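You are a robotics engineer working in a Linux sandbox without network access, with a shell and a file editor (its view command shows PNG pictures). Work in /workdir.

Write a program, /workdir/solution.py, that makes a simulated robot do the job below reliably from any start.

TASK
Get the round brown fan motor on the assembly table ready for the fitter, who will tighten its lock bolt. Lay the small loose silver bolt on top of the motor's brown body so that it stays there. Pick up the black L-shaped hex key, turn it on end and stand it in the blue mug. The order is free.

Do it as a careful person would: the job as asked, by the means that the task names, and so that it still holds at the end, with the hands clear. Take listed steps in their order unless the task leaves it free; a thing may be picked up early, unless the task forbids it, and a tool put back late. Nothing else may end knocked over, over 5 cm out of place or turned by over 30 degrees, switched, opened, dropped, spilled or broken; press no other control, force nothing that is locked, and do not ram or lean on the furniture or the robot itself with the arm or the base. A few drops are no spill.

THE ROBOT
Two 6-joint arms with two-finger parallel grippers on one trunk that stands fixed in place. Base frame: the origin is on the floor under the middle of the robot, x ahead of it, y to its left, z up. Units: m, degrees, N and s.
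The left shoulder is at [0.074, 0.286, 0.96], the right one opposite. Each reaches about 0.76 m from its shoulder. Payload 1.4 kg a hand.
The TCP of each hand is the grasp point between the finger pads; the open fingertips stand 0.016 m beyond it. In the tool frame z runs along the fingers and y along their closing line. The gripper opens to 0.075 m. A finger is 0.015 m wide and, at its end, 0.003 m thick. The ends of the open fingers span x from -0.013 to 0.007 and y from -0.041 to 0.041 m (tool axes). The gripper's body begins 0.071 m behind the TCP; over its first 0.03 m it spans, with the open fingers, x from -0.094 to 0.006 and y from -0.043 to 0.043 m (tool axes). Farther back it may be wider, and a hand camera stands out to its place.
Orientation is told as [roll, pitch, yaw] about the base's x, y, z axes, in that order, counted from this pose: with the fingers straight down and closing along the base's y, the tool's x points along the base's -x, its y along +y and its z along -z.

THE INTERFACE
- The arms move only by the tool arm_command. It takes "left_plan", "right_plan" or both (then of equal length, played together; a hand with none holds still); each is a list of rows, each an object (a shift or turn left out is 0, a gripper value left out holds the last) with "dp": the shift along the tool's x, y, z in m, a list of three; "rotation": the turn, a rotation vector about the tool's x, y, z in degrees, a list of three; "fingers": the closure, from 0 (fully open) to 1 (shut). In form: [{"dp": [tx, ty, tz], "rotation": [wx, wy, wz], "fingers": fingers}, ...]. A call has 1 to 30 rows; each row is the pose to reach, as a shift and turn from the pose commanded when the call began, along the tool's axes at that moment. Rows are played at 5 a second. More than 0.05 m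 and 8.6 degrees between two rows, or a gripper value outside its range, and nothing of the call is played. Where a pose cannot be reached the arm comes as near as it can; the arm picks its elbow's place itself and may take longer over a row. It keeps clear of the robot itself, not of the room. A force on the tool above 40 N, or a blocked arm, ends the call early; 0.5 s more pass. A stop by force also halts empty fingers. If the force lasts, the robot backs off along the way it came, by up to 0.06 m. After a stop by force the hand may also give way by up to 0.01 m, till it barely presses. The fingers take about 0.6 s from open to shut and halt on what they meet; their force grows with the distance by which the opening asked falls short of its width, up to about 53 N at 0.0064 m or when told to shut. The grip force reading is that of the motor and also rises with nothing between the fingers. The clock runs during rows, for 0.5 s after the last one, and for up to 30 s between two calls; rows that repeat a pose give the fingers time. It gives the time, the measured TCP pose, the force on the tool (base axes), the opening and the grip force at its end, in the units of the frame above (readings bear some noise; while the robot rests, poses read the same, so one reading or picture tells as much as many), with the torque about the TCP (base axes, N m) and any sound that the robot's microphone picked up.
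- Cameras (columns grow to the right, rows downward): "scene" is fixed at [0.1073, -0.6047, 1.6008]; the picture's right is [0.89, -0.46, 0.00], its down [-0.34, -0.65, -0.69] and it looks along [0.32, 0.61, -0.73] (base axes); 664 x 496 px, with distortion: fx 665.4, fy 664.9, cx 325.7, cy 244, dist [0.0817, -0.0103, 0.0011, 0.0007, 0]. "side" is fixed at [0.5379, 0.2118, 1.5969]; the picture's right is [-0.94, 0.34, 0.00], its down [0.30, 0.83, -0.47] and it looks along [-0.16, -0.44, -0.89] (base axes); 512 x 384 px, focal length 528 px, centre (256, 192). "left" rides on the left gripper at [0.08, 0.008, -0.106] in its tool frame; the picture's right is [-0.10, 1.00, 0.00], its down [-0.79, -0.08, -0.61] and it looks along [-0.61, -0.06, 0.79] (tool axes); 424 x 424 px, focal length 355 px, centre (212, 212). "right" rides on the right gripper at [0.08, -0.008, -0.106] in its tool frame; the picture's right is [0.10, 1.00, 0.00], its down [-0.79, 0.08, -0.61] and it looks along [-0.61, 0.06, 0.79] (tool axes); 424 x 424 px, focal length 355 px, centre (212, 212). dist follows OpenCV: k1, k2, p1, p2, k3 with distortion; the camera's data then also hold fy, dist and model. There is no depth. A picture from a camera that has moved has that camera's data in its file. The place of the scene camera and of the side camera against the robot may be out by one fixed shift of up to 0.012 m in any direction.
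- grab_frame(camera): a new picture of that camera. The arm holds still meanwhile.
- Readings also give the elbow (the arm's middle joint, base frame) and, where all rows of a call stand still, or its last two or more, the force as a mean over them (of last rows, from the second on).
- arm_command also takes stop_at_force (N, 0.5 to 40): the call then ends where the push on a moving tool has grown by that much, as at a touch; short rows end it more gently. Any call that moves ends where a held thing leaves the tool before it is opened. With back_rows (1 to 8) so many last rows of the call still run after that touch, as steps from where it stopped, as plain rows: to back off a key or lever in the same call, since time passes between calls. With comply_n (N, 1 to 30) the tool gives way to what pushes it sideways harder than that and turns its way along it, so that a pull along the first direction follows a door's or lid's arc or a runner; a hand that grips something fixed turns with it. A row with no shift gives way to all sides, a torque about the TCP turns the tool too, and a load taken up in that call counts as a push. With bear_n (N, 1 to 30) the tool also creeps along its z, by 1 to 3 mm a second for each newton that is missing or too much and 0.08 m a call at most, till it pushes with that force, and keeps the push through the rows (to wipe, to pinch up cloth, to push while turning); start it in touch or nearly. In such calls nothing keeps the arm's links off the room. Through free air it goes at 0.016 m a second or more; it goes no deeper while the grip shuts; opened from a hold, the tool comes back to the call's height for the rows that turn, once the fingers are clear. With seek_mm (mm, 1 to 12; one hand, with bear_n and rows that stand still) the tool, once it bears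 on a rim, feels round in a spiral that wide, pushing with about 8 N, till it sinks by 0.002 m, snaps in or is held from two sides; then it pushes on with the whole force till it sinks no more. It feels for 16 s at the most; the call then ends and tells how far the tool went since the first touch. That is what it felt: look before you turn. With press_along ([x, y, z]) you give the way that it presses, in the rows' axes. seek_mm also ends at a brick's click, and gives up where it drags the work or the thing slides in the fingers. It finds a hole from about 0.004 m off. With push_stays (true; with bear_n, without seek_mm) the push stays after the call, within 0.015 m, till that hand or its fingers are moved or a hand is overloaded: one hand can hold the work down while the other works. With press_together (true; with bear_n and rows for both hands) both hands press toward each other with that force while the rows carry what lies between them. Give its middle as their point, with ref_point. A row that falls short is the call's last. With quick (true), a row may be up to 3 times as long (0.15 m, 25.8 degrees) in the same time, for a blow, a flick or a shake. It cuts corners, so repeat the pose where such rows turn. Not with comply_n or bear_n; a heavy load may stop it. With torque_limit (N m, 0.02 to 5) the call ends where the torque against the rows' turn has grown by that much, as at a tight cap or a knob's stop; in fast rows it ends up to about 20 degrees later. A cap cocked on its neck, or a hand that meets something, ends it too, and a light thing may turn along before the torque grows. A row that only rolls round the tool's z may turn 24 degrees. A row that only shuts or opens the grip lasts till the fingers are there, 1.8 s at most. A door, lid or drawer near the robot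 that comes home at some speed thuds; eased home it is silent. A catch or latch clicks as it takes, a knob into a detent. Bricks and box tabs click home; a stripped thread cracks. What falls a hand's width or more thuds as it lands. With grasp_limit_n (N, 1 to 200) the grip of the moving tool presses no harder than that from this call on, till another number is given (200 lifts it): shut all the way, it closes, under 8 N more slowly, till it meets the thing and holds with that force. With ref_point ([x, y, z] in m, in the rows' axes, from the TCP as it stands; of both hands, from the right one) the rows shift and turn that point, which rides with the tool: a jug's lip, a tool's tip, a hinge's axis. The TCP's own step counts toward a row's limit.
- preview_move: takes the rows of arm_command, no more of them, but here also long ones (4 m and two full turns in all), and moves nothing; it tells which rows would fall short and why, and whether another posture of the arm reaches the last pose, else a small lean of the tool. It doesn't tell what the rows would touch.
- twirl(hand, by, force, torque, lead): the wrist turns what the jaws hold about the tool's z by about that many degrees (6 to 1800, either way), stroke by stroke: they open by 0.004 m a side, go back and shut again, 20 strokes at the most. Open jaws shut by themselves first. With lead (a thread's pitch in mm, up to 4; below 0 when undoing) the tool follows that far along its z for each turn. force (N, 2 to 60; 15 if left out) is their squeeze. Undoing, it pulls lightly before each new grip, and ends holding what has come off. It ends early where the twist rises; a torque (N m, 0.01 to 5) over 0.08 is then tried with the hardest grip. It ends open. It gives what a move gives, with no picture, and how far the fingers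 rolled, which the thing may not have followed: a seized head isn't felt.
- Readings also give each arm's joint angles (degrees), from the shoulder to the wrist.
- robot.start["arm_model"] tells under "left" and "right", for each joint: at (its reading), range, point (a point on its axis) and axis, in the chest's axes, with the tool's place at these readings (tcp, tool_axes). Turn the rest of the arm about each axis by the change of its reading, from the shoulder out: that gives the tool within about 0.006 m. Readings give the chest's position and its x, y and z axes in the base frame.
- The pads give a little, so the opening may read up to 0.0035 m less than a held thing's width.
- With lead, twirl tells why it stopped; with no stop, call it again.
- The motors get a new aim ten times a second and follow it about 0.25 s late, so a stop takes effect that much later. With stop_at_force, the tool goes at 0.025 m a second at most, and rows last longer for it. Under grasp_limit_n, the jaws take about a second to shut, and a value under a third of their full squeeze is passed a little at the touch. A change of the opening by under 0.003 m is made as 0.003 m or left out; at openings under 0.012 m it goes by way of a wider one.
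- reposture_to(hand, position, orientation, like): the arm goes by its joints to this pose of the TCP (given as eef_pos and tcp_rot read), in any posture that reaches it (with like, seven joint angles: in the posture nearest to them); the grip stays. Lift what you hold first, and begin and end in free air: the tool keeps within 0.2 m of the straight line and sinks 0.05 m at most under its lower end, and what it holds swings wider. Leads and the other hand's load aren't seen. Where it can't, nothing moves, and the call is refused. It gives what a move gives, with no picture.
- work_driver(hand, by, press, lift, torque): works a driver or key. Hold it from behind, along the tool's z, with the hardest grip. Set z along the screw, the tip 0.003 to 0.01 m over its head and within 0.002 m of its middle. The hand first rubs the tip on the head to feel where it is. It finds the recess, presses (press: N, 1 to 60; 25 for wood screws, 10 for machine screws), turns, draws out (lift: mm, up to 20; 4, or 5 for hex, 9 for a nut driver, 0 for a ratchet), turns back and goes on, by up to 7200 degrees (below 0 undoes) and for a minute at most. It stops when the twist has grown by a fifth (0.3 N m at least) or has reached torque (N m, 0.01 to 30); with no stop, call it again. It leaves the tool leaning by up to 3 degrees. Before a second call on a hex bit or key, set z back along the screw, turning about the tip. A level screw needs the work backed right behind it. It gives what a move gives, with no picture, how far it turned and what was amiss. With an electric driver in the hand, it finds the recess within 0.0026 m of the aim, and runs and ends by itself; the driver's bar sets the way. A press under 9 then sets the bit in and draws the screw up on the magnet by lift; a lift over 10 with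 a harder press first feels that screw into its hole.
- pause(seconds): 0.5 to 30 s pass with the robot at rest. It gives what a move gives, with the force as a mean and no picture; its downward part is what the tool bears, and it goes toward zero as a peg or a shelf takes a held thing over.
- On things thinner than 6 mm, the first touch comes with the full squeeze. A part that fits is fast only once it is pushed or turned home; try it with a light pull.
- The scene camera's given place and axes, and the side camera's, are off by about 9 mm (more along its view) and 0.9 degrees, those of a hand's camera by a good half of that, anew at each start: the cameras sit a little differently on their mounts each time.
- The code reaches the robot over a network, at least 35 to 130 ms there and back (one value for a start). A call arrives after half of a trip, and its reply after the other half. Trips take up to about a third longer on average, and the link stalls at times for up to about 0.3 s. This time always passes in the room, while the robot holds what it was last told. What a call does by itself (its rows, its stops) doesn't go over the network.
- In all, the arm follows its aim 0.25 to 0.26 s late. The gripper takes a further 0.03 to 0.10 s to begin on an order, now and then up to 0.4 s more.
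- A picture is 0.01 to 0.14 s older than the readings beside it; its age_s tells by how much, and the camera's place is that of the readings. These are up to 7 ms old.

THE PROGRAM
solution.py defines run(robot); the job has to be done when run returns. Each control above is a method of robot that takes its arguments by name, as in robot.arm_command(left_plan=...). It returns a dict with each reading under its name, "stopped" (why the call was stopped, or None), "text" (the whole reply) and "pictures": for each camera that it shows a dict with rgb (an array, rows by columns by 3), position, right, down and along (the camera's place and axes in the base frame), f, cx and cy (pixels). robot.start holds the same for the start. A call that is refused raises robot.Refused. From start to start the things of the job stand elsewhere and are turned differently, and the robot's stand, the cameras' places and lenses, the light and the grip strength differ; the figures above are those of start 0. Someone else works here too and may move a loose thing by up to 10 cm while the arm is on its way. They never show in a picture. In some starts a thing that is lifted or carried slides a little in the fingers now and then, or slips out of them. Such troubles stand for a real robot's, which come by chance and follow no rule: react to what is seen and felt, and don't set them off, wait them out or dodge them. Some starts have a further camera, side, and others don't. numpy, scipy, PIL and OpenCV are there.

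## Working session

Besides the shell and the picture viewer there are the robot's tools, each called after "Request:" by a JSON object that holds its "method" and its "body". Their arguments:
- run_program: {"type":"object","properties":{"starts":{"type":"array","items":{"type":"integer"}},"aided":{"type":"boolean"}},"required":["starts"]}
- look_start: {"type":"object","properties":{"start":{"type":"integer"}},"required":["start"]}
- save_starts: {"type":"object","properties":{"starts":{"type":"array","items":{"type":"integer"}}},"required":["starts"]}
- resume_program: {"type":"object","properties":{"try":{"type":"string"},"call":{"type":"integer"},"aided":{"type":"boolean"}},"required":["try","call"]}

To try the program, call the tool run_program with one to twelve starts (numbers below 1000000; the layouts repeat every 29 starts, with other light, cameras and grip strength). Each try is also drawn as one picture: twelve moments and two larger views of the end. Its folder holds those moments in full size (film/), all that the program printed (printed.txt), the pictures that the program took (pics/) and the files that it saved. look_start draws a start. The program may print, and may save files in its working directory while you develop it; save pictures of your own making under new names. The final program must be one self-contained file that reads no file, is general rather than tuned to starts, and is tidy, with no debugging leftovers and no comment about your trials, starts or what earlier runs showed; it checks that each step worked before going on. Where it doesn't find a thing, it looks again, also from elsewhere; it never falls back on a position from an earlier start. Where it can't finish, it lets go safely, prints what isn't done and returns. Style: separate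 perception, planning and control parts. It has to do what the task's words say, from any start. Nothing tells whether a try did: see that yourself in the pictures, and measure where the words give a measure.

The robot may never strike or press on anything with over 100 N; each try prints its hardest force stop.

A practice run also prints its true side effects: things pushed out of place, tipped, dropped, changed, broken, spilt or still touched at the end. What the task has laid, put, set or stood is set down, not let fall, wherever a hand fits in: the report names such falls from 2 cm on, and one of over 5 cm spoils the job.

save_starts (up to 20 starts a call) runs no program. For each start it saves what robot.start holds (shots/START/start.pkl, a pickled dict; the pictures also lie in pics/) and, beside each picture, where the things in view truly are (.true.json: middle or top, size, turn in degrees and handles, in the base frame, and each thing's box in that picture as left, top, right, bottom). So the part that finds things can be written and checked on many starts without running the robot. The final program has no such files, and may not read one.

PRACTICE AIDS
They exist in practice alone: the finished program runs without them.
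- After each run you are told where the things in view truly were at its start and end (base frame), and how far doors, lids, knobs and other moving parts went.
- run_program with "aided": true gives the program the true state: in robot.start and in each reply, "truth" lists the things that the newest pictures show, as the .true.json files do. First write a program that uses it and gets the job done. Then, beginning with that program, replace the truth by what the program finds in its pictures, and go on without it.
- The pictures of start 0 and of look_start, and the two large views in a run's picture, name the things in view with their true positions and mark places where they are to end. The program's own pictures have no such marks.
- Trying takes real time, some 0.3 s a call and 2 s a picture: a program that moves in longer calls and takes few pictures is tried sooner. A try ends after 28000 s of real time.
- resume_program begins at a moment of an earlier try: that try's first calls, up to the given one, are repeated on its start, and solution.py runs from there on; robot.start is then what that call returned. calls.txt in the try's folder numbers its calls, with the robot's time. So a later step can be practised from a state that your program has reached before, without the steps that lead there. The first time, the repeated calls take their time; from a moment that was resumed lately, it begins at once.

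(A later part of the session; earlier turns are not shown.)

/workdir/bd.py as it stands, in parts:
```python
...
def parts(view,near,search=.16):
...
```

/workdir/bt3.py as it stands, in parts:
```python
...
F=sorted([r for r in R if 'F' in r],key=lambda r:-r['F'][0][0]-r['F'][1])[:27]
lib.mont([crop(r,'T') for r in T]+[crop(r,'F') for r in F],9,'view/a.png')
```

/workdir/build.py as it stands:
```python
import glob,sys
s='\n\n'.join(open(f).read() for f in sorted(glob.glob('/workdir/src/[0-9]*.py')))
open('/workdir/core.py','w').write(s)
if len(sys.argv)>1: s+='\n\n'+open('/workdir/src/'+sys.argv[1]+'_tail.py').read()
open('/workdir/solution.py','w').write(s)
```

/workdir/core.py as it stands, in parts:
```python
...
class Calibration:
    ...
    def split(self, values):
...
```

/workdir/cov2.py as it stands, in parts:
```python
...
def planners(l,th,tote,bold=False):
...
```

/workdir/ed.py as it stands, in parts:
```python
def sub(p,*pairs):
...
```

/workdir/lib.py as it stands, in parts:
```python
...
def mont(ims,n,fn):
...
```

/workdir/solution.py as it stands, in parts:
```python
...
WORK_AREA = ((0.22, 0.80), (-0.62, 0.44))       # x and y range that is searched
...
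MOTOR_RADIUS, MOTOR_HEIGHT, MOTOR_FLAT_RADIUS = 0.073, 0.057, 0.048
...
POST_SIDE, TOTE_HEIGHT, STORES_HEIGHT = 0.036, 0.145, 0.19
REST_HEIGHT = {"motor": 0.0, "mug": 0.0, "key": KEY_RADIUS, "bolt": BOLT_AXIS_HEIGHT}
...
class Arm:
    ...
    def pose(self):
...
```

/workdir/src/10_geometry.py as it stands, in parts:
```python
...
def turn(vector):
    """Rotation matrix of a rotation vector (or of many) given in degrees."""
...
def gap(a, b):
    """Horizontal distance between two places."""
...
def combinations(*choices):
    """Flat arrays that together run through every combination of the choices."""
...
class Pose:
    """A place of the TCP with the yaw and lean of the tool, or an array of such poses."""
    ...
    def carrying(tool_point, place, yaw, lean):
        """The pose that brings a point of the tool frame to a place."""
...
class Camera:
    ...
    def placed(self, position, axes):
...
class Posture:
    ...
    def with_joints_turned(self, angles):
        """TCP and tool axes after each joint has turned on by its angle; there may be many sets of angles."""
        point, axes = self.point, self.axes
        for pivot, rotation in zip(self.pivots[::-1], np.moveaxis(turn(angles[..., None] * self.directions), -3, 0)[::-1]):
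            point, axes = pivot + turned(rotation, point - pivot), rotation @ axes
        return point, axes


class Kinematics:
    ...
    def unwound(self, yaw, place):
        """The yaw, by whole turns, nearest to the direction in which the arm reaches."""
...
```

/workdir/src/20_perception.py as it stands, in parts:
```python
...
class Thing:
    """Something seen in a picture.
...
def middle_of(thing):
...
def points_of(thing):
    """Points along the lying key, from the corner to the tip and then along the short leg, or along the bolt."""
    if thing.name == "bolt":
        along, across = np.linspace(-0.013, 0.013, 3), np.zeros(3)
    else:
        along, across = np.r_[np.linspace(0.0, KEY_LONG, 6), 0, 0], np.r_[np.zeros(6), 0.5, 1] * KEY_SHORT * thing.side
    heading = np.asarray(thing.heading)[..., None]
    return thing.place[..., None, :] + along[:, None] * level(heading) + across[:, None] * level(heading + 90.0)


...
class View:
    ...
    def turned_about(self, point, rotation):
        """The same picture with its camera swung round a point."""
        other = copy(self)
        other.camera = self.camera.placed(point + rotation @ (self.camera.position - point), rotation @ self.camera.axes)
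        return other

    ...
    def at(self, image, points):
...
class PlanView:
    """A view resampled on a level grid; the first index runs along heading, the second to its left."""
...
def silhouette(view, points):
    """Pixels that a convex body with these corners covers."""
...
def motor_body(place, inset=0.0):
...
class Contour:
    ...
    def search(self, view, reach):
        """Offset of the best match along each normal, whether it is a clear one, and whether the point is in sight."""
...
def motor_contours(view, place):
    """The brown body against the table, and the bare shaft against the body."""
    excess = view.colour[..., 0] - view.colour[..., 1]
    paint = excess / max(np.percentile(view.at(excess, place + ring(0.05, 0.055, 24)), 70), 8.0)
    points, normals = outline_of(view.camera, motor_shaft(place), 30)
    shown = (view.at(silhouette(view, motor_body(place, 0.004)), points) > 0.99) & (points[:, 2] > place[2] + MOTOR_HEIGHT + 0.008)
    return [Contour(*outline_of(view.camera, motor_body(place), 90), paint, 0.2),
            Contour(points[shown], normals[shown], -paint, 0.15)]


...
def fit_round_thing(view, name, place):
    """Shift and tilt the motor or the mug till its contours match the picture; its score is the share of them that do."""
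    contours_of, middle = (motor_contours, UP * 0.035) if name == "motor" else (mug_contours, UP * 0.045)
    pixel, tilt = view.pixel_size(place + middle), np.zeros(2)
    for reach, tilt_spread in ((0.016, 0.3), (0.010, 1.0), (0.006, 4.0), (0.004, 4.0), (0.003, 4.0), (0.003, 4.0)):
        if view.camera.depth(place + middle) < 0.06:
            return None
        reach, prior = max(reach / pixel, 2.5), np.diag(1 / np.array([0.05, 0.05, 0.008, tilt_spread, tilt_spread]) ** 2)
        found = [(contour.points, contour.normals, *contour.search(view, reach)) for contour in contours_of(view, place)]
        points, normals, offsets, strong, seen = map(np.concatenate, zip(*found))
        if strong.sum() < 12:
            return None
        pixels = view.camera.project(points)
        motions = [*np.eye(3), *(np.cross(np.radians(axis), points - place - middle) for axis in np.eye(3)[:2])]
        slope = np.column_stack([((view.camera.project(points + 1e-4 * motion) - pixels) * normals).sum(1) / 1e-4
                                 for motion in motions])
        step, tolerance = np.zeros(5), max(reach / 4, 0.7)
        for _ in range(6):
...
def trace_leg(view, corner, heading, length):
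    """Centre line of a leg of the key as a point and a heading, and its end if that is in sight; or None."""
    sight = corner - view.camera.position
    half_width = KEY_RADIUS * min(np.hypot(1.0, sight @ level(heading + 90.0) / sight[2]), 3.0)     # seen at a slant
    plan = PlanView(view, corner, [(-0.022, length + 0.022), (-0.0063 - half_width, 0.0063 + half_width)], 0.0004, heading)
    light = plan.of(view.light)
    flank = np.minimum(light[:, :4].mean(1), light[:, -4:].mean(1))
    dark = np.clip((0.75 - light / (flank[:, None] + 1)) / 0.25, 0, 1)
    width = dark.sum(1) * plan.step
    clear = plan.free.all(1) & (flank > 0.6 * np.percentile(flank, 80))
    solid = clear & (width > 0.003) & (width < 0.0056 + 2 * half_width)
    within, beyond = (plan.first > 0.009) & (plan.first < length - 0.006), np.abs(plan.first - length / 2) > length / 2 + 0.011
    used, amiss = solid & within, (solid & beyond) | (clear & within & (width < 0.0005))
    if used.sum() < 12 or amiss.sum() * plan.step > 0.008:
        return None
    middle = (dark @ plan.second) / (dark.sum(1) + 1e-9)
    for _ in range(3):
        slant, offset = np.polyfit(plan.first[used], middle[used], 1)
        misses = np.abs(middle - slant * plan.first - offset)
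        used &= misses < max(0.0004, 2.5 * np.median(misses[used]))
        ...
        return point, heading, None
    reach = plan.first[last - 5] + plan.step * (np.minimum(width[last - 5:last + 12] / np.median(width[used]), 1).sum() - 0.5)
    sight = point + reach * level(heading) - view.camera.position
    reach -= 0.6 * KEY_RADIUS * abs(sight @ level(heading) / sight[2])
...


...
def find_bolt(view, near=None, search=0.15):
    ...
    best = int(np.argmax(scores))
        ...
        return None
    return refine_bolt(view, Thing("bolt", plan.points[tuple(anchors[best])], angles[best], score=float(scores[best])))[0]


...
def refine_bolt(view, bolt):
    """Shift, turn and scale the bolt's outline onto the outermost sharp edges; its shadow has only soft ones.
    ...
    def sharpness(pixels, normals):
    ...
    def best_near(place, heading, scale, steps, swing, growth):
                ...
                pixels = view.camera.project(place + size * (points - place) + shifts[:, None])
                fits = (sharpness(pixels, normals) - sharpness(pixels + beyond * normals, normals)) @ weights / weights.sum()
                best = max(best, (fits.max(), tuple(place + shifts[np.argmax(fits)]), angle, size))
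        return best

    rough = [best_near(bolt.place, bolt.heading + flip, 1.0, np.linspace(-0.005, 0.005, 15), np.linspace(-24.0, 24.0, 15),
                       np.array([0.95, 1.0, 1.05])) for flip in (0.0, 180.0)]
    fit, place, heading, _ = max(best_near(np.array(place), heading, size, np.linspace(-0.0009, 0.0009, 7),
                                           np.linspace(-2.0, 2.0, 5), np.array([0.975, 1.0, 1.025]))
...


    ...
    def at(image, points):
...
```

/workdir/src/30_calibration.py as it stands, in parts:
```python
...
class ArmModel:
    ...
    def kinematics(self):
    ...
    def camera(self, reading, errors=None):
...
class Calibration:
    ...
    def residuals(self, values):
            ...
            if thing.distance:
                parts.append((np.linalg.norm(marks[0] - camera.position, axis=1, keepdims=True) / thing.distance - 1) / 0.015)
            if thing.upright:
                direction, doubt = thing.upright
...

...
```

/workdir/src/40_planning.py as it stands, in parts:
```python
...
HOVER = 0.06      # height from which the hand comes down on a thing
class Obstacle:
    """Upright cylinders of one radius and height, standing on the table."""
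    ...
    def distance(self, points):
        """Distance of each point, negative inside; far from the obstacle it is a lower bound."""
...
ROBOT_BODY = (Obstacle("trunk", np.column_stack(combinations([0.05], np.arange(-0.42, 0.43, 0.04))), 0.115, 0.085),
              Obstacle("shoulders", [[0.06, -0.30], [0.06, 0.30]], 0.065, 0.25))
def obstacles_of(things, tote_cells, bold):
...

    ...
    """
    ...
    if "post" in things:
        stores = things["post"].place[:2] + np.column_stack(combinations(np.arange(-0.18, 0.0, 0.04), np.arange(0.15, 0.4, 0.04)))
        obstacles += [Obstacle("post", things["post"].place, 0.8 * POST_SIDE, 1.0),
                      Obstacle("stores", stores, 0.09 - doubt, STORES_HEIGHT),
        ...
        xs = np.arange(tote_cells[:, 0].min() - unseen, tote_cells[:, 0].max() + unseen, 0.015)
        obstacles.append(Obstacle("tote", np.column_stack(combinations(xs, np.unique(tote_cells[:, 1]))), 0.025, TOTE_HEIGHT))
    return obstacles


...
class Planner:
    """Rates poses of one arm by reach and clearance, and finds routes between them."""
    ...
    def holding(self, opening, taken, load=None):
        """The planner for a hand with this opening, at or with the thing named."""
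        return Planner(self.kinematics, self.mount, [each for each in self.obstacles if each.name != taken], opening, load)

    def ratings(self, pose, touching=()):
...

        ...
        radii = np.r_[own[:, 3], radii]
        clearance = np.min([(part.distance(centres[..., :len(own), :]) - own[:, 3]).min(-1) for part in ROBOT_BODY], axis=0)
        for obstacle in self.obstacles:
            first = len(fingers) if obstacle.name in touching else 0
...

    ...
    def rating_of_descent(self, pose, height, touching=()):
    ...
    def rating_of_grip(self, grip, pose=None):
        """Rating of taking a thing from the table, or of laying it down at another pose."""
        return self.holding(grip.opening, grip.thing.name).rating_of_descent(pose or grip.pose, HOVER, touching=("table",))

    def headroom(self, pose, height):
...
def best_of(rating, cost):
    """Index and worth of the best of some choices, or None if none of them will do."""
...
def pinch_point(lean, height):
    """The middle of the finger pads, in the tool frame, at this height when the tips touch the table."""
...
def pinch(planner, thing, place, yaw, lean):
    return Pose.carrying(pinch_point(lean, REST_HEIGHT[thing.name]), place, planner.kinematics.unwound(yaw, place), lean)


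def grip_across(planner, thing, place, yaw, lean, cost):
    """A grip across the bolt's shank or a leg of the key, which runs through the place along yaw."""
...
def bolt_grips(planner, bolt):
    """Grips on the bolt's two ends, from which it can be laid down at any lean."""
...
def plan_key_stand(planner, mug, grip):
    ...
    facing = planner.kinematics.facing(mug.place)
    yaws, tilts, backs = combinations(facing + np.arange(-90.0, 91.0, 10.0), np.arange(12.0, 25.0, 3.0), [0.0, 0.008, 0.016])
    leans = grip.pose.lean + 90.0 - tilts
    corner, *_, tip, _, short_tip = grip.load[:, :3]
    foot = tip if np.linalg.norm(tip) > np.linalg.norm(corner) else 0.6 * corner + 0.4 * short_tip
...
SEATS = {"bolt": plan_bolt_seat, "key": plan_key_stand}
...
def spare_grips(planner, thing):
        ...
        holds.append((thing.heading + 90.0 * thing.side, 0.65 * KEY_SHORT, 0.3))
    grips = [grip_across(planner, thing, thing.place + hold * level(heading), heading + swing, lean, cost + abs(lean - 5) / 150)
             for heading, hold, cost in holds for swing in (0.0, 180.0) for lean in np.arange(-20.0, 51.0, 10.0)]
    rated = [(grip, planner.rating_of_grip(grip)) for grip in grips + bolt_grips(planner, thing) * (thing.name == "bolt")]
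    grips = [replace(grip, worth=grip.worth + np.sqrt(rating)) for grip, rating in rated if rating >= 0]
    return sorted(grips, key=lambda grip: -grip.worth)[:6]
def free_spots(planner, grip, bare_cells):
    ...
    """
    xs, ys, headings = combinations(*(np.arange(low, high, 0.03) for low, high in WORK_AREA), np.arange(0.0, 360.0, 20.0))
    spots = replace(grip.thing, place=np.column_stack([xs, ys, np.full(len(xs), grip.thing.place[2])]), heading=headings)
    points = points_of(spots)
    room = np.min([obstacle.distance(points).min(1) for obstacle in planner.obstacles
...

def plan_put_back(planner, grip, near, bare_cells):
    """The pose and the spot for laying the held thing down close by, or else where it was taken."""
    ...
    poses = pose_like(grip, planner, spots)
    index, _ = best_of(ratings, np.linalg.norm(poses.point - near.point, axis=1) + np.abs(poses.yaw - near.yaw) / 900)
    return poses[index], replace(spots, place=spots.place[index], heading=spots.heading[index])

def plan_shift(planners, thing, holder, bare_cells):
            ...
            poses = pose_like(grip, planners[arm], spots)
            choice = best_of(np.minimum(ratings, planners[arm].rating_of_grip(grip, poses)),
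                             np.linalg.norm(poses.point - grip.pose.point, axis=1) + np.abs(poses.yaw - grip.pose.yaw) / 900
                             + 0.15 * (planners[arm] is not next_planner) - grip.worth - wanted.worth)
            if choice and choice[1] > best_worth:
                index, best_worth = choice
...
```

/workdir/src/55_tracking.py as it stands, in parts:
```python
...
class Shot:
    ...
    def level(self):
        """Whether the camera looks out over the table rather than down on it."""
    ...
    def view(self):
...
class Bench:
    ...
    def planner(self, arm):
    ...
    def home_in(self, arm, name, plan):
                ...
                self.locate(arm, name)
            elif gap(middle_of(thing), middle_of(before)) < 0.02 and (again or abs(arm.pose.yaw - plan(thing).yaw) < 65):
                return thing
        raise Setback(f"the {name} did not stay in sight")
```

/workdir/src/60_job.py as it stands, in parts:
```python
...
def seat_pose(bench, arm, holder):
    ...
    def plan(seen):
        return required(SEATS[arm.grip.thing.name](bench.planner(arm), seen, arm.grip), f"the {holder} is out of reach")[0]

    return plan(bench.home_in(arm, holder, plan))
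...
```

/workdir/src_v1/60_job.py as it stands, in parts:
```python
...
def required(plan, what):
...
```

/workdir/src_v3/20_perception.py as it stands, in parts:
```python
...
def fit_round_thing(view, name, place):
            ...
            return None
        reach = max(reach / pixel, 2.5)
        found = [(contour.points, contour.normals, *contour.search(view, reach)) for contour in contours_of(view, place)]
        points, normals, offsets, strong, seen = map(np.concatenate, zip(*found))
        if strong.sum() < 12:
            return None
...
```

```bash
cd /workdir && cp -r src src_v5 && cat > e.py <<'EOF'
from ed import *
sub('10_geometry.py',('''        for pivot, rotation in zip(self.pivots[::-1], np.moveaxis(turn(angles[..., None] * self.directions), -3, 0)[::-1]):
''','''        rotations = np.moveaxis(turn(angles[..., None] * self.directions), -3, 0)
        for pivot, rotation in zip(self.pivots[::-1], rotations[::-1]):
'''))
sub('20_perception.py',
('''        other = copy(self)
        other.camera = self.camera.placed(point + rotation @ (self.camera.position - point), rotation @ self.camera.axes)
''','''        other, camera = copy(self), self.camera
        other.camera = camera.placed(point + rotation @ (camera.position - point), rotation @ camera.axes)
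'''),
('''    shown = (view.at(silhouette(view, motor_body(place, 0.004)), points) > 0.99) & (points[:, 2] > place[2] + MOTOR_HEIGHT + 0.008)
''','''    against_body = view.at(silhouette(view, motor_body(place, 0.004)), points) > 0.99
    shown = against_body & (points[:, 2] > place[2] + MOTOR_HEIGHT + 0.008)
'''),
('''till its contours match the picture; its score is the share of them that do."""''','''till its contours match the picture; the share that do is its score."""'''),
('''        reach, prior = max(reach / pixel, 2.5), np.diag(1 / np.array([0.05, 0.05, 0.008, tilt_spread, tilt_spread]) ** 2)
        found = [(contour.points, contour.normals, *contour.search(view, reach)) for contour in contours_of(view, place)]
''','''        reach = max(reach / pixel, 2.5)
        prior = np.diag(1 / np.array([0.05, 0.05, 0.008, tilt_spread, tilt_spread]) ** 2)
        found = [(each.points, each.normals, *each.search(view, reach)) for each in contours_of(view, place)]
'''),
('''    plan = PlanView(view, corner, [(-0.022, length + 0.022), (-0.0063 - half_width, 0.0063 + half_width)], 0.0004, heading)
''','''    extent = [(-0.022, length + 0.022), (-0.0063 - half_width, 0.0063 + half_width)]
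    plan = PlanView(view, corner, extent, 0.0004, heading)
'''),
('''    within, beyond = (plan.first > 0.009) & (plan.first < length - 0.006), np.abs(plan.first - length / 2) > length / 2 + 0.011
''','''    within = (plan.first > 0.009) & (plan.first < length - 0.006)
    beyond = np.abs(plan.first - length / 2) > length / 2 + 0.011
'''),
('''    reach = plan.first[last - 5] + plan.step * (np.minimum(width[last - 5:last + 12] / np.median(width[used]), 1).sum() - 0.5)
''','''    filled = np.minimum(width[last - 5:last + 12] / np.median(width[used]), 1)
    reach = plan.first[last - 5] + plan.step * (filled.sum() - 0.5)
'''),
('''    return refine_bolt(view, Thing("bolt", plan.points[tuple(anchors[best])], angles[best], score=float(scores[best])))[0]
''','''    bolt = Thing("bolt", plan.points[tuple(anchors[best])], angles[best], score=float(scores[best]))
    return refine_bolt(view, bolt)[0]
'''),
('''                fits = (sharpness(pixels, normals) - sharpness(pixels + beyond * normals, normals)) @ weights / weights.sum()
''','''                outermost = sharpness(pixels, normals) - sharpness(pixels + beyond * normals, normals)
                fits = outermost @ weights / weights.sum()
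'''),
('''    rough = [best_near(bolt.place, bolt.heading + flip, 1.0, np.linspace(-0.005, 0.005, 15), np.linspace(-24.0, 24.0, 15),
                       np.array([0.95, 1.0, 1.05])) for flip in (0.0, 180.0)]
''','''    rough = [best_near(bolt.place, bolt.heading + flip, 1.0, np.linspace(-0.005, 0.005, 15),
                       np.linspace(-24.0, 24.0, 15), np.array([0.95, 1.0, 1.05])) for flip in (0.0, 180.0)]
'''))
sub('30_calibration.py',('''                parts.append((np.linalg.norm(marks[0] - camera.position, axis=1, keepdims=True) / thing.distance - 1) / 0.015)
''','''                distance = np.linalg.norm(marks[0] - camera.position, axis=1, keepdims=True)
                parts.append((distance / thing.distance - 1) / 0.015)
'''))
sub('40_planning.py',
('''        stores = things["post"].place[:2] + np.column_stack(combinations(np.arange(-0.18, 0.0, 0.04), np.arange(0.15, 0.4, 0.04)))
''','''        from_post = np.column_stack(combinations(np.arange(-0.18, 0.0, 0.04), np.arange(0.15, 0.4, 0.04)))
        stores = things["post"].place[:2] + from_post
'''),
('''        obstacles.append(Obstacle("tote", np.column_stack(combinations(xs, np.unique(tote_cells[:, 1]))), 0.025, TOTE_HEIGHT))
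''','''        cells = np.column_stack(combinations(xs, np.unique(tote_cells[:, 1])))
        obstacles.append(Obstacle("tote", cells, 0.025, TOTE_HEIGHT))
'''),
('''        return Planner(self.kinematics, self.mount, [each for each in self.obstacles if each.name != taken], opening, load)
''','''        others = [obstacle for obstacle in self.obstacles if obstacle.name != taken]
        return Planner(self.kinematics, self.mount, others, opening, load)
'''),
('''        clearance = np.min([(part.distance(centres[..., :len(own), :]) - own[:, 3]).min(-1) for part in ROBOT_BODY], axis=0)
''','''        hand = centres[..., :len(own), :]
        clearance = np.min([(part.distance(hand) - own[:, 3]).min(-1) for part in ROBOT_BODY], axis=0)
'''),
('''        return self.holding(grip.opening, grip.thing.name).rating_of_descent(pose or grip.pose, HOVER, touching=("table",))
''','''        planner = self.holding(grip.opening, grip.thing.name)
        return planner.rating_of_descent(pose or grip.pose, HOVER, touching=("table",))
'''),
('''    return Pose.carrying(pinch_point(lean, REST_HEIGHT[thing.name]), place, planner.kinematics.unwound(yaw, place), lean)
''','''    yaw = planner.kinematics.unwound(yaw, place)
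    return Pose.carrying(pinch_point(lean, REST_HEIGHT[thing.name]), place, yaw, lean)
'''),
('''    yaws, tilts, backs = combinations(facing + np.arange(-90.0, 91.0, 10.0), np.arange(12.0, 25.0, 3.0), [0.0, 0.008, 0.016])
''','''    yaws, tilts, backs = combinations(facing + np.arange(-90.0, 91.0, 10.0), np.arange(12.0, 25.0, 3.0),
                                      [0.0, 0.008, 0.016])
'''),
('''    grips = [grip_across(planner, thing, thing.place + hold * level(heading), heading + swing, lean, cost + abs(lean - 5) / 150)
''','''    grips = [grip_across(planner, thing, thing.place + hold * level(heading), heading + swing, lean,
                         cost + abs(lean - 5) / 150)
'''),
('''    rated = [(grip, planner.rating_of_grip(grip)) for grip in grips + bolt_grips(planner, thing) * (thing.name == "bolt")]
''','''    if thing.name == "bolt":
        grips += bolt_grips(planner, thing)
    rated = [(grip, planner.rating_of_grip(grip)) for grip in grips]
'''),
('''    xs, ys, headings = combinations(*(np.arange(low, high, 0.03) for low, high in WORK_AREA), np.arange(0.0, 360.0, 20.0))
    spots = replace(grip.thing, place=np.column_stack([xs, ys, np.full(len(xs), grip.thing.place[2])]), heading=headings)
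''','''    *places, headings = combinations(*(np.arange(low, high, 0.03) for low, high in WORK_AREA), [grip.thing.place[2]],
                                     np.arange(0.0, 360.0, 20.0))
    spots = replace(grip.thing, place=np.column_stack(places), heading=headings)
'''),
('''            choice = best_of(np.minimum(ratings, planners[arm].rating_of_grip(grip, poses)),
                             np.linalg.norm(poses.point - grip.pose.point, axis=1) + np.abs(poses.yaw - grip.pose.yaw) / 900
                             + 0.15 * (planners[arm] is not next_planner) - grip.worth - wanted.worth)
''','''            cost = way_length(grip.pose, poses) + 0.15 * (planners[arm] is not next_planner) - grip.worth - wanted.worth
            choice = best_of(np.minimum(ratings, planners[arm].rating_of_grip(grip, poses)), cost)
'''),
('''    index, _ = best_of(ratings, np.linalg.norm(poses.point - near.point, axis=1) + np.abs(poses.yaw - near.yaw) / 900)
''','''    index, _ = best_of(ratings, way_length(near, poses))
'''),
('''def plan_put_back(''','''def way_length(start, poses):
    """How far it is to each of the poses; a turn counts as some way too."""
    return np.linalg.norm(poses.point - start.point, axis=1) + np.abs(poses.yaw - start.yaw) / 900


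def plan_put_back('''))
sub('55_tracking.py',('''            elif gap(middle_of(thing), middle_of(before)) < 0.02 and (again or abs(arm.pose.yaw - plan(thing).yaw) < 65):
                return thing
''','''            elif gap(middle_of(thing), middle_of(before)) < 0.02:
                if again or abs(arm.pose.yaw - plan(thing).yaw) < 65:
                    return thing
'''))
sub('60_job.py',('''        return required(SEATS[arm.grip.thing.name](bench.planner(arm), seen, arm.grip), f"the {holder} is out of reach")[0]
''','''        seat = SEATS[arm.grip.thing.name](bench.planner(arm), seen, arm.grip)
        return required(seat, f"the {holder} is out of reach")[0]
'''))
EOF
python3 e.py && python3 build.py && awk 'length>120{print FILENAME":"FNR":"$0}' src/[0-9]*.py; python3 unused.py; wc -l solution.py; grep -nE "import|open\(|pickle|/workdir|truth" solution.py; OMP_NUM_THREADS=1 python3 cov2.py 3 13 14 25 | cut -c1-200
```

```text
once ['__getitem__']
2047 solution.py
6:from contextlib import contextmanager
7:from copy import copy
8:from dataclasses import dataclass, field, replace
9:from typing import Callable
11:import cv2
12:import numpy as np
13:from scipy import ndimage
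14:from scipy.optimize import least_squares
15:from scipy.spatial import cKDTree
16:from scipy.spatial.transform import Rotation
 3 bolt r  0.79  -5>30 | key l  0.14  -4>68 SHIFT l w0.74 l20 d0.02 t52 then 0.95 (1s)
13 bolt r  0.81  25>30 | key  SHIFT l w0.84 l20 d0.01 t34 then 0.29 (4s)
14 bolt r  1.00  10>30 | key  SHIFT l w0.90 l10 d0.04 t-85 then 0.94 (1s)
25 bolt r  0.94  10>35 | key  SHIFT r w0.60 l40 d0.05 t2 then 0.89 (2s)
```

Request:
{"method": "run_program", "body": {"starts": [1034,1040,1015,1016,1017,1018,1019,1020,1021,1022,1023,1024]}}

```text
start 1034: the program ran to its end; ended at 363 s after 262 calls; force stops 0; side effects: none; picture: runs/024_start1034/film.png
truly, at the start (base frame, m): mounting bolt middle [0.378, -0.245, 0.784], turned 18.0 degrees; fan motor middle [0.641, -0.006, 0.837], turned -109.0 degrees; hex key middle [0.457, 0.15, 0.782], turned 91.0 degrees; enamel mug middle [0.573, 0.2, 0.82], turned -102.0 degrees
truly, at the end (base frame, m): mounting bolt middle [0.618, -0.013, 0.839], turned 112.0 degrees; fan motor middle [0.641, -0.006, 0.837], turned -109.0 degrees; hex key middle [0.604, 0.239, 0.83], turned -141.0 degrees; mug top [0.581, 0.233, 0.784], turned -95.0 degrees; bale of parts middle [0.566, 0.517, 0.871], turned -93.0 degrees; parts tote middle [0.537, -0.704, 0.85], turned -91.0 degrees
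Setback: the key is no longer where it was
Setback: no way to take the key to the mug
Setback: no way to take the key to the mug
Setback: the left arm was stopped: stopped in row 5 (left hand): the held thing left the tool; the commanded pose is now the measured one
Setback: the key is no longer where it was
Setback: the left arm was stopped: stopped in row 4 (left hand): the held thing left the tool; the commanded pose is now the measured one

start 1040: the program ran to its end; ended at 212 s after 155 calls; force stops 0; side effects: none; picture: runs/024_start1040/film.png
truly, at the start (base frame, m): mounting bolt middle [0.383, -0.232, 0.784], turned 7.0 degrees; fan motor middle [0.661, -0.133, 0.837], turned -61.0 degrees; hex key middle [0.546, 0.086, 0.782], turned 58.0 degrees; mug top [0.665, 0.102, 0.784], turned -29.0 degrees; enamel mug middle [0.678, 0.095, 0.82], turned -29.0 degrees
truly, at the end (base frame, m): mounting bolt middle [0.645, -0.138, 0.839], turned 106.0 degrees; fan motor middle [0.661, -0.133, 0.837], turned -61.0 degrees; hex key middle [0.688, 0.099, 0.831], turned -148.0 degrees; bale of parts middle [0.566, 0.517, 0.871], turned -93.0 degrees

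start 1015: the program ran to its end; ended at 180 s after 134 calls; force stops 0; side effects: none; picture: runs/024_start1015/film.png
truly, at the start (base frame, m): mounting bolt middle [0.499, -0.289, 0.784], turned 179.0 degrees; fan motor middle [0.469, -0.188, 0.837], turned 175.0 degrees; hex key middle [0.413, -0.058, 0.782], turned 179.0 degrees; enamel mug middle [0.615, -0.009, 0.82], turned 70.0 degrees
truly, at the end (base frame, m): mounting bolt middle [0.445, -0.194, 0.839], turned -68.0 degrees; fan motor middle [0.469, -0.188, 0.837], turned 175.0 degrees; hex key middle [0.623, -0.033, 0.826], turned 148.0 degrees; bale of parts middle [0.516, 0.567, 0.871], turned -93.0 degrees
Setback: the key is no longer where it was

start 1016: the program ran to its end; ended at 489 s after 370 calls; force stops 0; side effects: none; picture: runs/024_start1016/film.png
truly, at the start (base frame, m): mounting bolt middle [0.343, -0.21, 0.784], turned -118.0 degrees; fan motor middle [0.515, -0.2, 0.837], turned 46.0 degrees; hex key middle [0.379, 0.044, 0.782], turned -85.0 degrees; mug top [0.568, -0.011, 0.784], turned 159.0 degrees; enamel mug middle [0.554, -0.006, 0.82], turned 159.0 degrees
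truly, at the end (base frame, m): mounting bolt middle [0.491, -0.208, 0.839], turned -79.0 degrees; fan motor middle [0.515, -0.2, 0.837], turned 46.0 degrees; bale of parts middle [0.466, 0.567, 0.871], turned -93.0 degrees; parts tote middle [0.437, -0.82, 0.85], turned -91.0 degrees
Setback: the key is no longer where it was
Setback: the left arm was stopped: stopped in row 5 (left hand): the held thing left the tool; the commanded pose is now the measured one
Setback: the key was not found
Setback: the key was not found
Setback: the key was not found
Setback: the key was not found
Not done: stand the hex key in the mug

start 1017: the program ran to its end; ended at 162 s after 125 calls; force stops 0; side effects: none; picture: runs/024_start1017/film.png
truly, at the start (base frame, m): mounting bolt middle [0.385, -0.265, 0.784], turned 4.0 degrees; fan motor middle [0.39, 0.019, 0.837], turned -13.0 degrees; hex key middle [0.377, 0.283, 0.782], turned -22.0 degrees; enamel mug middle [0.559, 0.165, 0.82], turned 75.0 degrees
truly, at the end (base frame, m): mounting bolt middle [0.416, 0.069, 0.839], turned 137.0 degrees; fan motor middle [0.431, 0.085, 0.837], turned -12.0 degrees; hex key middle [0.583, 0.155, 0.821], turned -1.0 degrees; bale of parts middle [0.516, 0.617, 0.871], turned -93.0 degrees; parts tote middle [0.487, -0.696, 0.85], turned -91.0 degrees
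Setback: the left arm was stopped: stopped in row 4 (left hand): the held thing left the tool; the commanded pose is now the measured one

start 1018: the program ran to its end; ended at 292 s after 238 calls; force stops 0; side effects: none; picture: runs/024_start1018/film.png
truly, at the start (base frame, m): mounting bolt middle [0.415, -0.302, 0.784], turned 48.0 degrees; fan motor middle [0.431, -0.167, 0.837], turned -170.0 degrees; hex key middle [0.391, 0.188, 0.782], turned 8.0 degrees; mug top [0.472, 0.061, 0.784], turned -25.0 degrees; enamel mug middle [0.486, 0.055, 0.82], turned -25.0 degrees; parts tote middle [0.532, -0.75, 0.85], turned -91.0 degrees
truly, at the end (base frame, m): mounting bolt middle [0.405, -0.174, 0.839], turned 104.0 degrees; fan motor middle [0.431, -0.167, 0.837], turned -170.0 degrees; hex key middle [0.498, 0.049, 0.831], turned 174.0 degrees; mug top [0.474, 0.061, 0.784], turned -23.0 degrees; bale of parts middle [0.516, 0.517, 0.871], turned -93.0 degrees; parts tote middle [0.532, -0.75, 0.85], turned -91.0 degrees
Setback: the key is no longer where it was
Setback: no way to take the key to the mug
Setback: the key is no longer where it was
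Setback: the key is no longer where it was
Setback: the left arm was stopped: stopped in row 4 (left hand): the held thing left the tool; the commanded pose is now the measured one

start 1019: the program ran to its end; ended at 125 s after 99 calls; force stops 0; side effects: none; picture: runs/024_start1019/film.png
truly, at the start (base frame, m): mounting bolt middle [0.421, -0.377, 0.784], turned 117.0 degrees; fan motor middle [0.617, -0.257, 0.837], turned 173.0 degrees; hex key middle [0.407, -0.04, 0.782], turned -38.0 degrees; enamel mug middle [0.553, 0.129, 0.82], turned 144.0 degrees
truly, at the end (base frame, m): mounting bolt middle [0.594, -0.256, 0.839], turned 93.0 degrees; fan motor middle [0.617, -0.257, 0.837], turned 173.0 degrees; hex key middle [0.583, 0.138, 0.831], turned -134.0 degrees; bale of parts middle [0.516, 0.567, 0.871], turned -93.0 degrees

start 1020: the program ran to its end; ended at 299 s after 230 calls; force stops 0; side effects: none; picture: runs/024_start1020/film.png
truly, at the start (base frame, m): mounting bolt middle [0.423, -0.317, 0.784], turned 128.0 degrees; fan motor middle [0.571, -0.126, 0.837], turned -74.0 degrees; hex key middle [0.421, -0.016, 0.782], turned -90.0 degrees; mug top [0.645, 0.13, 0.784], turned -95.0 degrees; parts tote middle [0.537, -0.731, 0.85], turned -91.0 degrees; enamel mug middle [0.644, 0.115, 0.82], turned -95.0 degrees
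truly, at the end (base frame, m): mounting bolt middle [0.553, -0.129, 0.839], turned 108.0 degrees; fan motor middle [0.571, -0.126, 0.837], turned -74.0 degrees; hex key middle [0.665, 0.121, 0.83], turned 156.0 degrees; bale of parts middle [0.566, 0.617, 0.871], turned -93.0 degrees; parts tote middle [0.537, -0.731, 0.85], turned -91.0 degrees
Setback: the left arm was stopped: stopped in row 10 (left hand): the held thing left the tool; the commanded pose is now the measured one
Setback: the left arm was stopped: stopped in row 5 (left hand): the held thing left the tool; the commanded pose is now the measured one

start 1021: the program ran to its end; ended at 169 s after 127 calls; force stops 0; side effects: none; picture: runs/024_start1021/film.png
truly, at the start (base frame, m): mounting bolt middle [0.562, -0.161, 0.784], turned -14.0 degrees; fan motor middle [0.517, -0.022, 0.837], turned 37.0 degrees; hex key middle [0.375, 0.218, 0.782], turned 114.0 degrees; mug top [0.563, 0.23, 0.784], turned -160.0 degrees; enamel mug middle [0.549, 0.225, 0.82], turned -160.0 degrees; parts tote middle [0.537, -0.611, 0.85], turned -91.0 degrees
truly, at the end (base frame, m): mounting bolt middle [0.494, -0.04, 0.839], turned -57.0 degrees; fan motor middle [0.517, -0.022, 0.837], turned 37.0 degrees; hex key middle [0.586, 0.23, 0.829], turned 174.0 degrees; mug top [0.565, 0.23, 0.784], turned -157.0 degrees; parts tote middle [0.537, -0.611, 0.85], turned -91.0 degrees; bale of parts middle [0.566, 0.617, 0.871], turned -93.0 degrees
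Setback: the key is no longer where it was

start 1022: the program ran to its end; ended at 328 s after 224 calls; force stops 0; side effects: hexkey was dragged, not carried; picture: runs/024_start1022/film.png
truly, at the start (base frame, m): mounting bolt middle [0.394, -0.294, 0.784], turned 140.0 degrees; fan motor middle [0.577, -0.017, 0.837], turned -135.0 degrees; hex key middle [0.44, 0.052, 0.782], turned -92.0 degrees; mug top [0.545, 0.18, 0.784], turned 9.0 degrees; enamel mug middle [0.56, 0.182, 0.82], turned 9.0 degrees
truly, at the end (base frame, m): mounting bolt middle [0.555, -0.028, 0.839], turned 118.0 degrees; fan motor middle [0.577, -0.017, 0.837], turned -135.0 degrees; hex key middle [0.502, -0.02, 0.782], turned -94.0 degrees; mug top [0.545, 0.18, 0.784], turned 9.0 degrees; bale of parts middle [0.566, 0.517, 0.871], turned -93.0 degrees; parts tote middle [0.537, -0.713, 0.85], turned -91.0 degrees
Setback: the key is no longer where it was
Setback: no way to take the key to the mug
Setback: no way to take the key to the mug
Setback: no way to take the key to the mug
Setback: no way to take the key to the mug
Setback: no way to take the key to the mug
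Setback: no way to take the key to the mug
Setback: no way to take the key to the mug
Setback: no way to take the key to the mug
Setback: no way to take the key to the mug
Setback: no way to take the key to the mug
Setback: no way to take the key to the mug
Setback: no way to take the key to the mug
Setback: no way to take the key to the mug
Not done: stand the hex key in the mug

start 1023: the program ran to its end; ended at 198 s after 150 calls; force stops 0; side effects: none; picture: runs/024_start1023/film.png
truly, at the start (base frame, m): mounting bolt middle [0.34, -0.495, 0.784], turned 28.0 degrees; fan motor middle [0.475, -0.34, 0.837], turned -17.0 degrees; hex key middle [0.384, -0.006, 0.782], turned 175.0 degrees; mug top [0.581, 0.124, 0.784], turned -146.0 degrees; bale of parts middle [0.516, 0.567, 0.871], turned -93.0 degrees; enamel mug middle [0.569, 0.116, 0.82], turned -146.0 degrees
truly, at the end (base frame, m): mounting bolt middle [0.453, -0.336, 0.839], turned 81.0 degrees; fan motor middle [0.475, -0.34, 0.837], turned -17.0 degrees; hex key middle [0.604, 0.117, 0.83], turned 170.0 degrees; mug top [0.581, 0.124, 0.784], turned -146.0 degrees; bale of parts middle [0.516, 0.567, 0.871], turned -93.0 degrees
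Setback: the key is no longer where it was

start 1024: the program ran to its end; ended at 137 s after 100 calls; force stops 0; side effects: none; picture: runs/024_start1024/film.png
truly, at the start (base frame, m): mounting bolt middle [0.374, -0.397, 0.784], turned 90.0 degrees; fan motor middle [0.572, -0.231, 0.837], turned 29.0 degrees; hex key middle [0.35, -0.032, 0.782], turned 13.0 degrees; mug top [0.557, 0.089, 0.784], turned 11.0 degrees; enamel mug middle [0.572, 0.092, 0.82], turned 11.0 degrees
truly, at the end (base frame, m): mounting bolt middle [0.548, -0.234, 0.839], turned 98.0 degrees; fan motor middle [0.572, -0.231, 0.837], turned 29.0 degrees; hex key middle [0.579, 0.083, 0.831], turned 171.0 degrees; mug top [0.557, 0.089, 0.784], turned 11.0 degrees; bale of parts middle [0.516, 0.567, 0.871], turned -93.0 degrees
```

```bash
cd /workdir; sed -n 1,75p runs/024_start1016/calls.txt | cut -c1-110 | tail -42; ls runs/024_start1016
```

```text
34 53.7 s arm_command
35 53.8 s grab_frame
36 56.7 s arm_command
37 56.8 s grab_frame
38 58.4 s arm_command
39 59.4 s arm_command
40 60.5 s arm_command
41 60.6 s grab_frame
42 61.5 s arm_command
43 62.2 s arm_command
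44 63.0 s arm_command
45 63.7 s arm_command
46 65.3 s arm_command
47 66.8 s arm_command
48 66.9 s grab_frame
49 68.2 s arm_command
50 70.6 s arm_command
51 71.8 s arm_command
52 72.5 s arm_command
53 74.5 s arm_command
54 76.0 s arm_command
55 80.5 s arm_command
56 81.5 s arm_command
57 85.3 s arm_command
58 85.3 s grab_frame
59 87.6 s arm_command
60 87.7 s grab_frame
61 89.6 s arm_command
62 89.7 s grab_frame
63 92.9 s arm_command
64 92.9 s grab_frame
65 94.5 s arm_command
66 97.6 s arm_command
67 97.7 s grab_frame
68 98.0 s grab_frame
69 101.8 s arm_command
70 101.8 s grab_frame
71 103.6 s arm_command
72 103.7 s grab_frame
73 105.8 s arm_command
74 105.8 s grab_frame
75 107.6 s arm_command
calls.txt
film
film.png
pics
printed.txt
solution.py
```

View /workdir/runs/024_start1016/film.png

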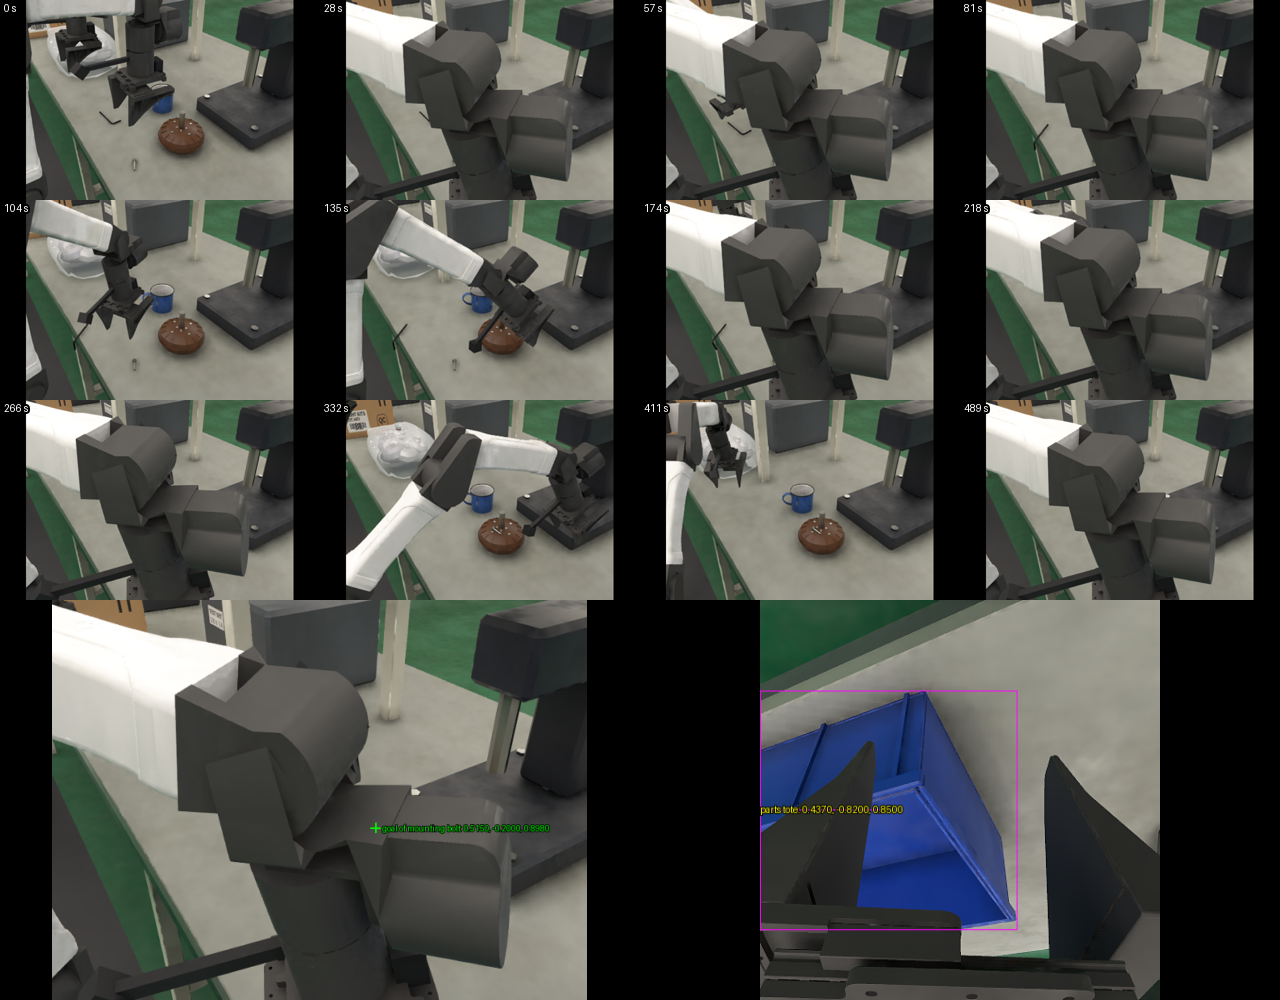

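View /workdir/runs/024_start1022/film.png

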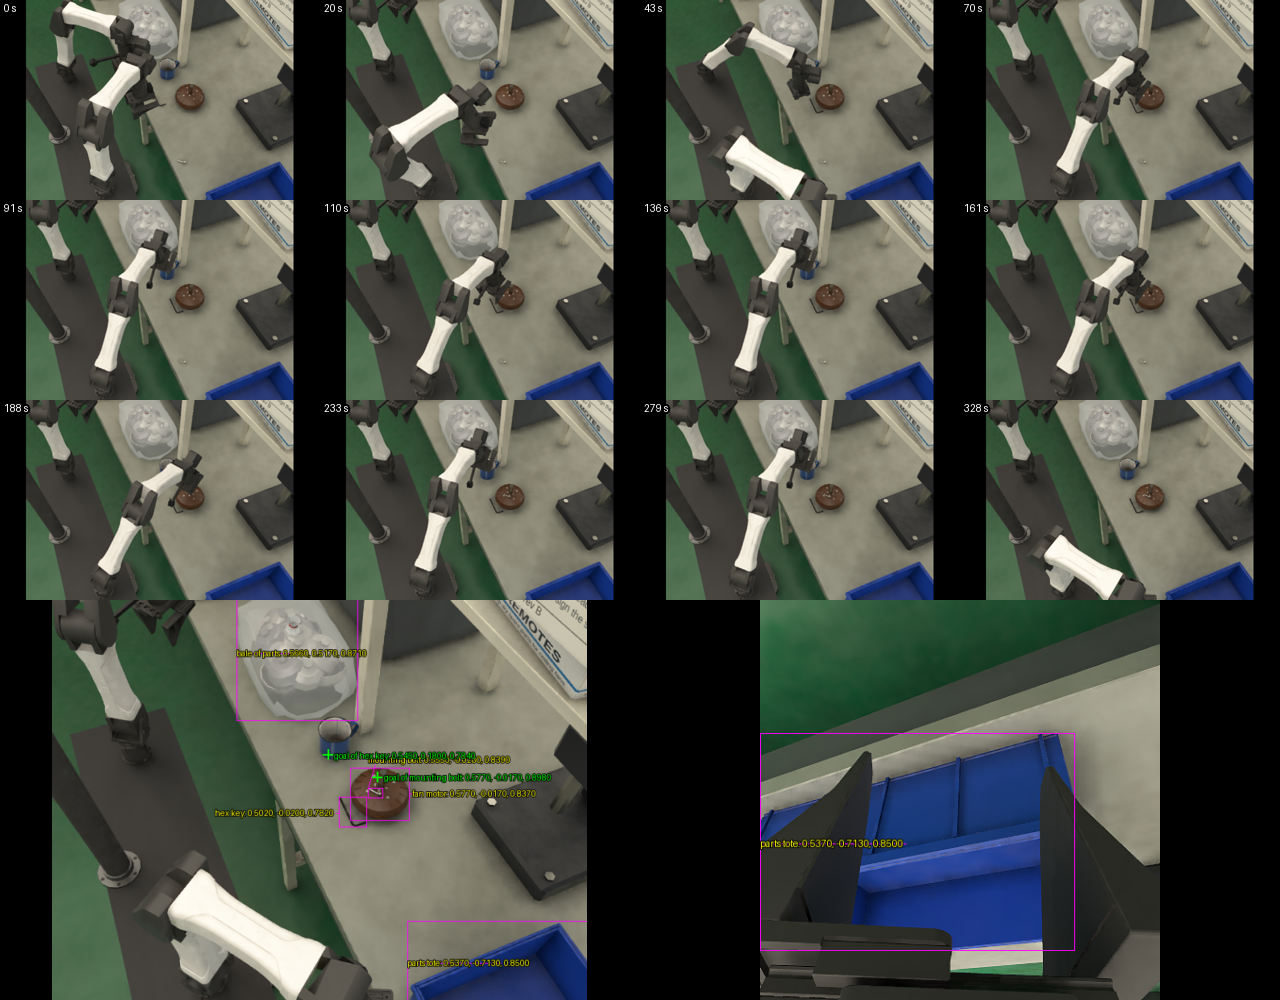

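```bash
cd /workdir && cat slips.py; python3 slips.py 2>&1 | cut -c1-220 | tail -20; python3 build.py dev
```

```text
"all slip-outs: height, and how far the thing went"
import pickle,glob,numpy as np,sys
from multiprocessing import Pool
def one(d):
    try: log=pickle.load(open(d+'/log.pkl','rb'))
    except Exception: return []
    out=[]
    def T(i,step):
        while 0<=i<len(log):
            r={t['name']:t for t in log[i][2].get('truth') or [] if 'centre' in t}
            yield i,r; i+=step
    for i,(n,k,o) in enumerate(log):
        if 'left the tool' in (o.get('stopped') or ''):
            h='left' if 'left_plan' in k else 'right'; p=np.array(o[h+'_eef_pos'])
            j=max(j for j in range(i) if h+'_gripper_width' in log[j][2]); w=log[j][2][h+'_gripper_width']; name='hex key' if w<.006 else 'mounting bolt'
            c=max(j for j in range(i) if (log[j][1].get(h+'_plan') or [{}])[0].get('fingers')==1.0)
            b=next((r[name] for _,r in T(i-1,-1) if name in r),None); a=next((r[name] for _,r in T(i+1,1) if name in r),None)
            if a and b:
                pb=np.array(log[j][2][h+'_eef_pos']); start=np.array(b['centre'])+p-pb
                out.append(f"{d[5:]} {i} {name[:3]} w{w} F{log[j][2][h+'_finger_force']} dt{o['time']-log[c][2]['time']:.1f} calls{i-c} tcp {p.round(2)} rot{np.round(o[h+'_tcp_rot'])} h{(start[2]-.78)*1e3:.0f} went {((np.array(a['centre'])-start)[:2]*1e3).round()} z{a['centre'][2]}")
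    return out
if __name__=='__main__':
    with Pool(2) as p:
        for r in p.map(one,sorted(glob.glob('runs/0*'))):
            for l in r: print(l)
010_start26 30 hex w0.0044 F51.1 dt2.4 calls1 tcp [0.49 0.11 0.84] rot[  0.   6. -89.] h42 went [-2. -3.] z0.782
016_start174 32 hex w0.0043 F52.7 dt3.4 calls2 tcp [ 0.45 -0.05  0.94] rot[ -4. -16.   3.] h137 went [ 92. 115.] z0.782
016_start179 33 hex w0.0043 F59.4 dt4.9 calls3 tcp [0.5  0.04 0.89] rot[  2. -35.  53.] h95 went [-115.   58.] z0.782
016_start179 67 hex w0.0048 F58.7 dt2.1 calls1 tcp [0.42 0.07 0.84] rot[ -2.   7. -72.] h42 went [-15.  -4.] z0.782
017_start185 32 hex w0.0043 F60.3 dt3.2 calls2 tcp [ 0.39 -0.03  0.88] rot[  3.  -4. -27.] h80 went [29. 21.] z0.782
017_start191 65 hex w0.0043 F49.7 dt1.9 calls1 tcp [0.42 0.04 0.83] rot[   0.    6. -100.] h41 went [-1. -6.] z0.782
020_start234 35 hex w0.0047 F51.8 dt4.0 calls3 tcp [0.47 0.19 0.92] rot[ -0. -28. -17.] h126 went [-7. 16.] z0.782
020_start234 65 hex w0.0044 F51.7 dt1.3 calls1 tcp [0.4  0.24 0.84] rot[ -2.  -7. -38.] h49 went [-6.  2.] z0.782
021_start266 35 hex w0.0046 F58.9 dt1.5 calls1 tcp [ 0.41 -0.02  0.83] rot[ -2.  -7. -91.] h41 went [-2.  5.] z0.782
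021_start266 63 hex w0.0046 F59.1 dt3.2 calls2 tcp [ 0.4  -0.01  0.86] rot[ -0.  -8. -91.] h62 went [-436. -428.] z0.002
021_start274 70 hex w0.0048 F58.1 dt1.4 calls1 tcp [0.35 0.18 0.84] rot[  -4.    8. -139.] h52 went [-1. -3.] z0.782
022_start298 52 hex w0.0044 F56.3 dt1.4 calls1 tcp [ 0.4  -0.09  0.84] rot[ 2.  9. -8.] h43 went [-1. -0.] z0.782
023_start316 38 hex w0.0044 F51.3 dt6.8 calls4 tcp [0.53 0.13 0.9 ] rot[ -3. -30. -37.] h90 went [18. 33.] z0.782
```

```bash
cd /workdir && cat > pm.py <<'EOF'
"pm.py run ncols scale names...: montage of a try's own pictures"
import sys,lib,cv2,glob
from PIL import Image
import numpy as np
ims=[]
for n in sys.argv[4:]:
    for f in sorted(glob.glob(f'runs/{sys.argv[1]}/pics/{n}*.png')):
        im=cv2.resize(np.array(Image.open(f).convert('RGB')),(int(424*float(sys.argv[3])),)*2,interpolation=cv2.INTER_AREA); cv2.putText(im,f.split('/')[-1][:-4],(3,14),0,.5,(255,255,0),1); ims.append(im)
lib.mont(ims,int(sys.argv[2]),'view/a.png')
EOF
ls runs/024_start1016/pics/*.png | sed 's#.*/##;s#.png##' | sed -n '18,40p' | tr '\n' ' '; python3 pm.py 024_start1016 4 0.7 049 059 061 063 065 071 073 075
```

```text
050_left 058_left 071_right 074_right 076_right 079_right 082_scene 083_side 085_right 088_right 090_right 092_right 095_right 097_right 100_right 102_right 106_right 108_right 110_right 112_right 116_right 118_right 121_right 
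```

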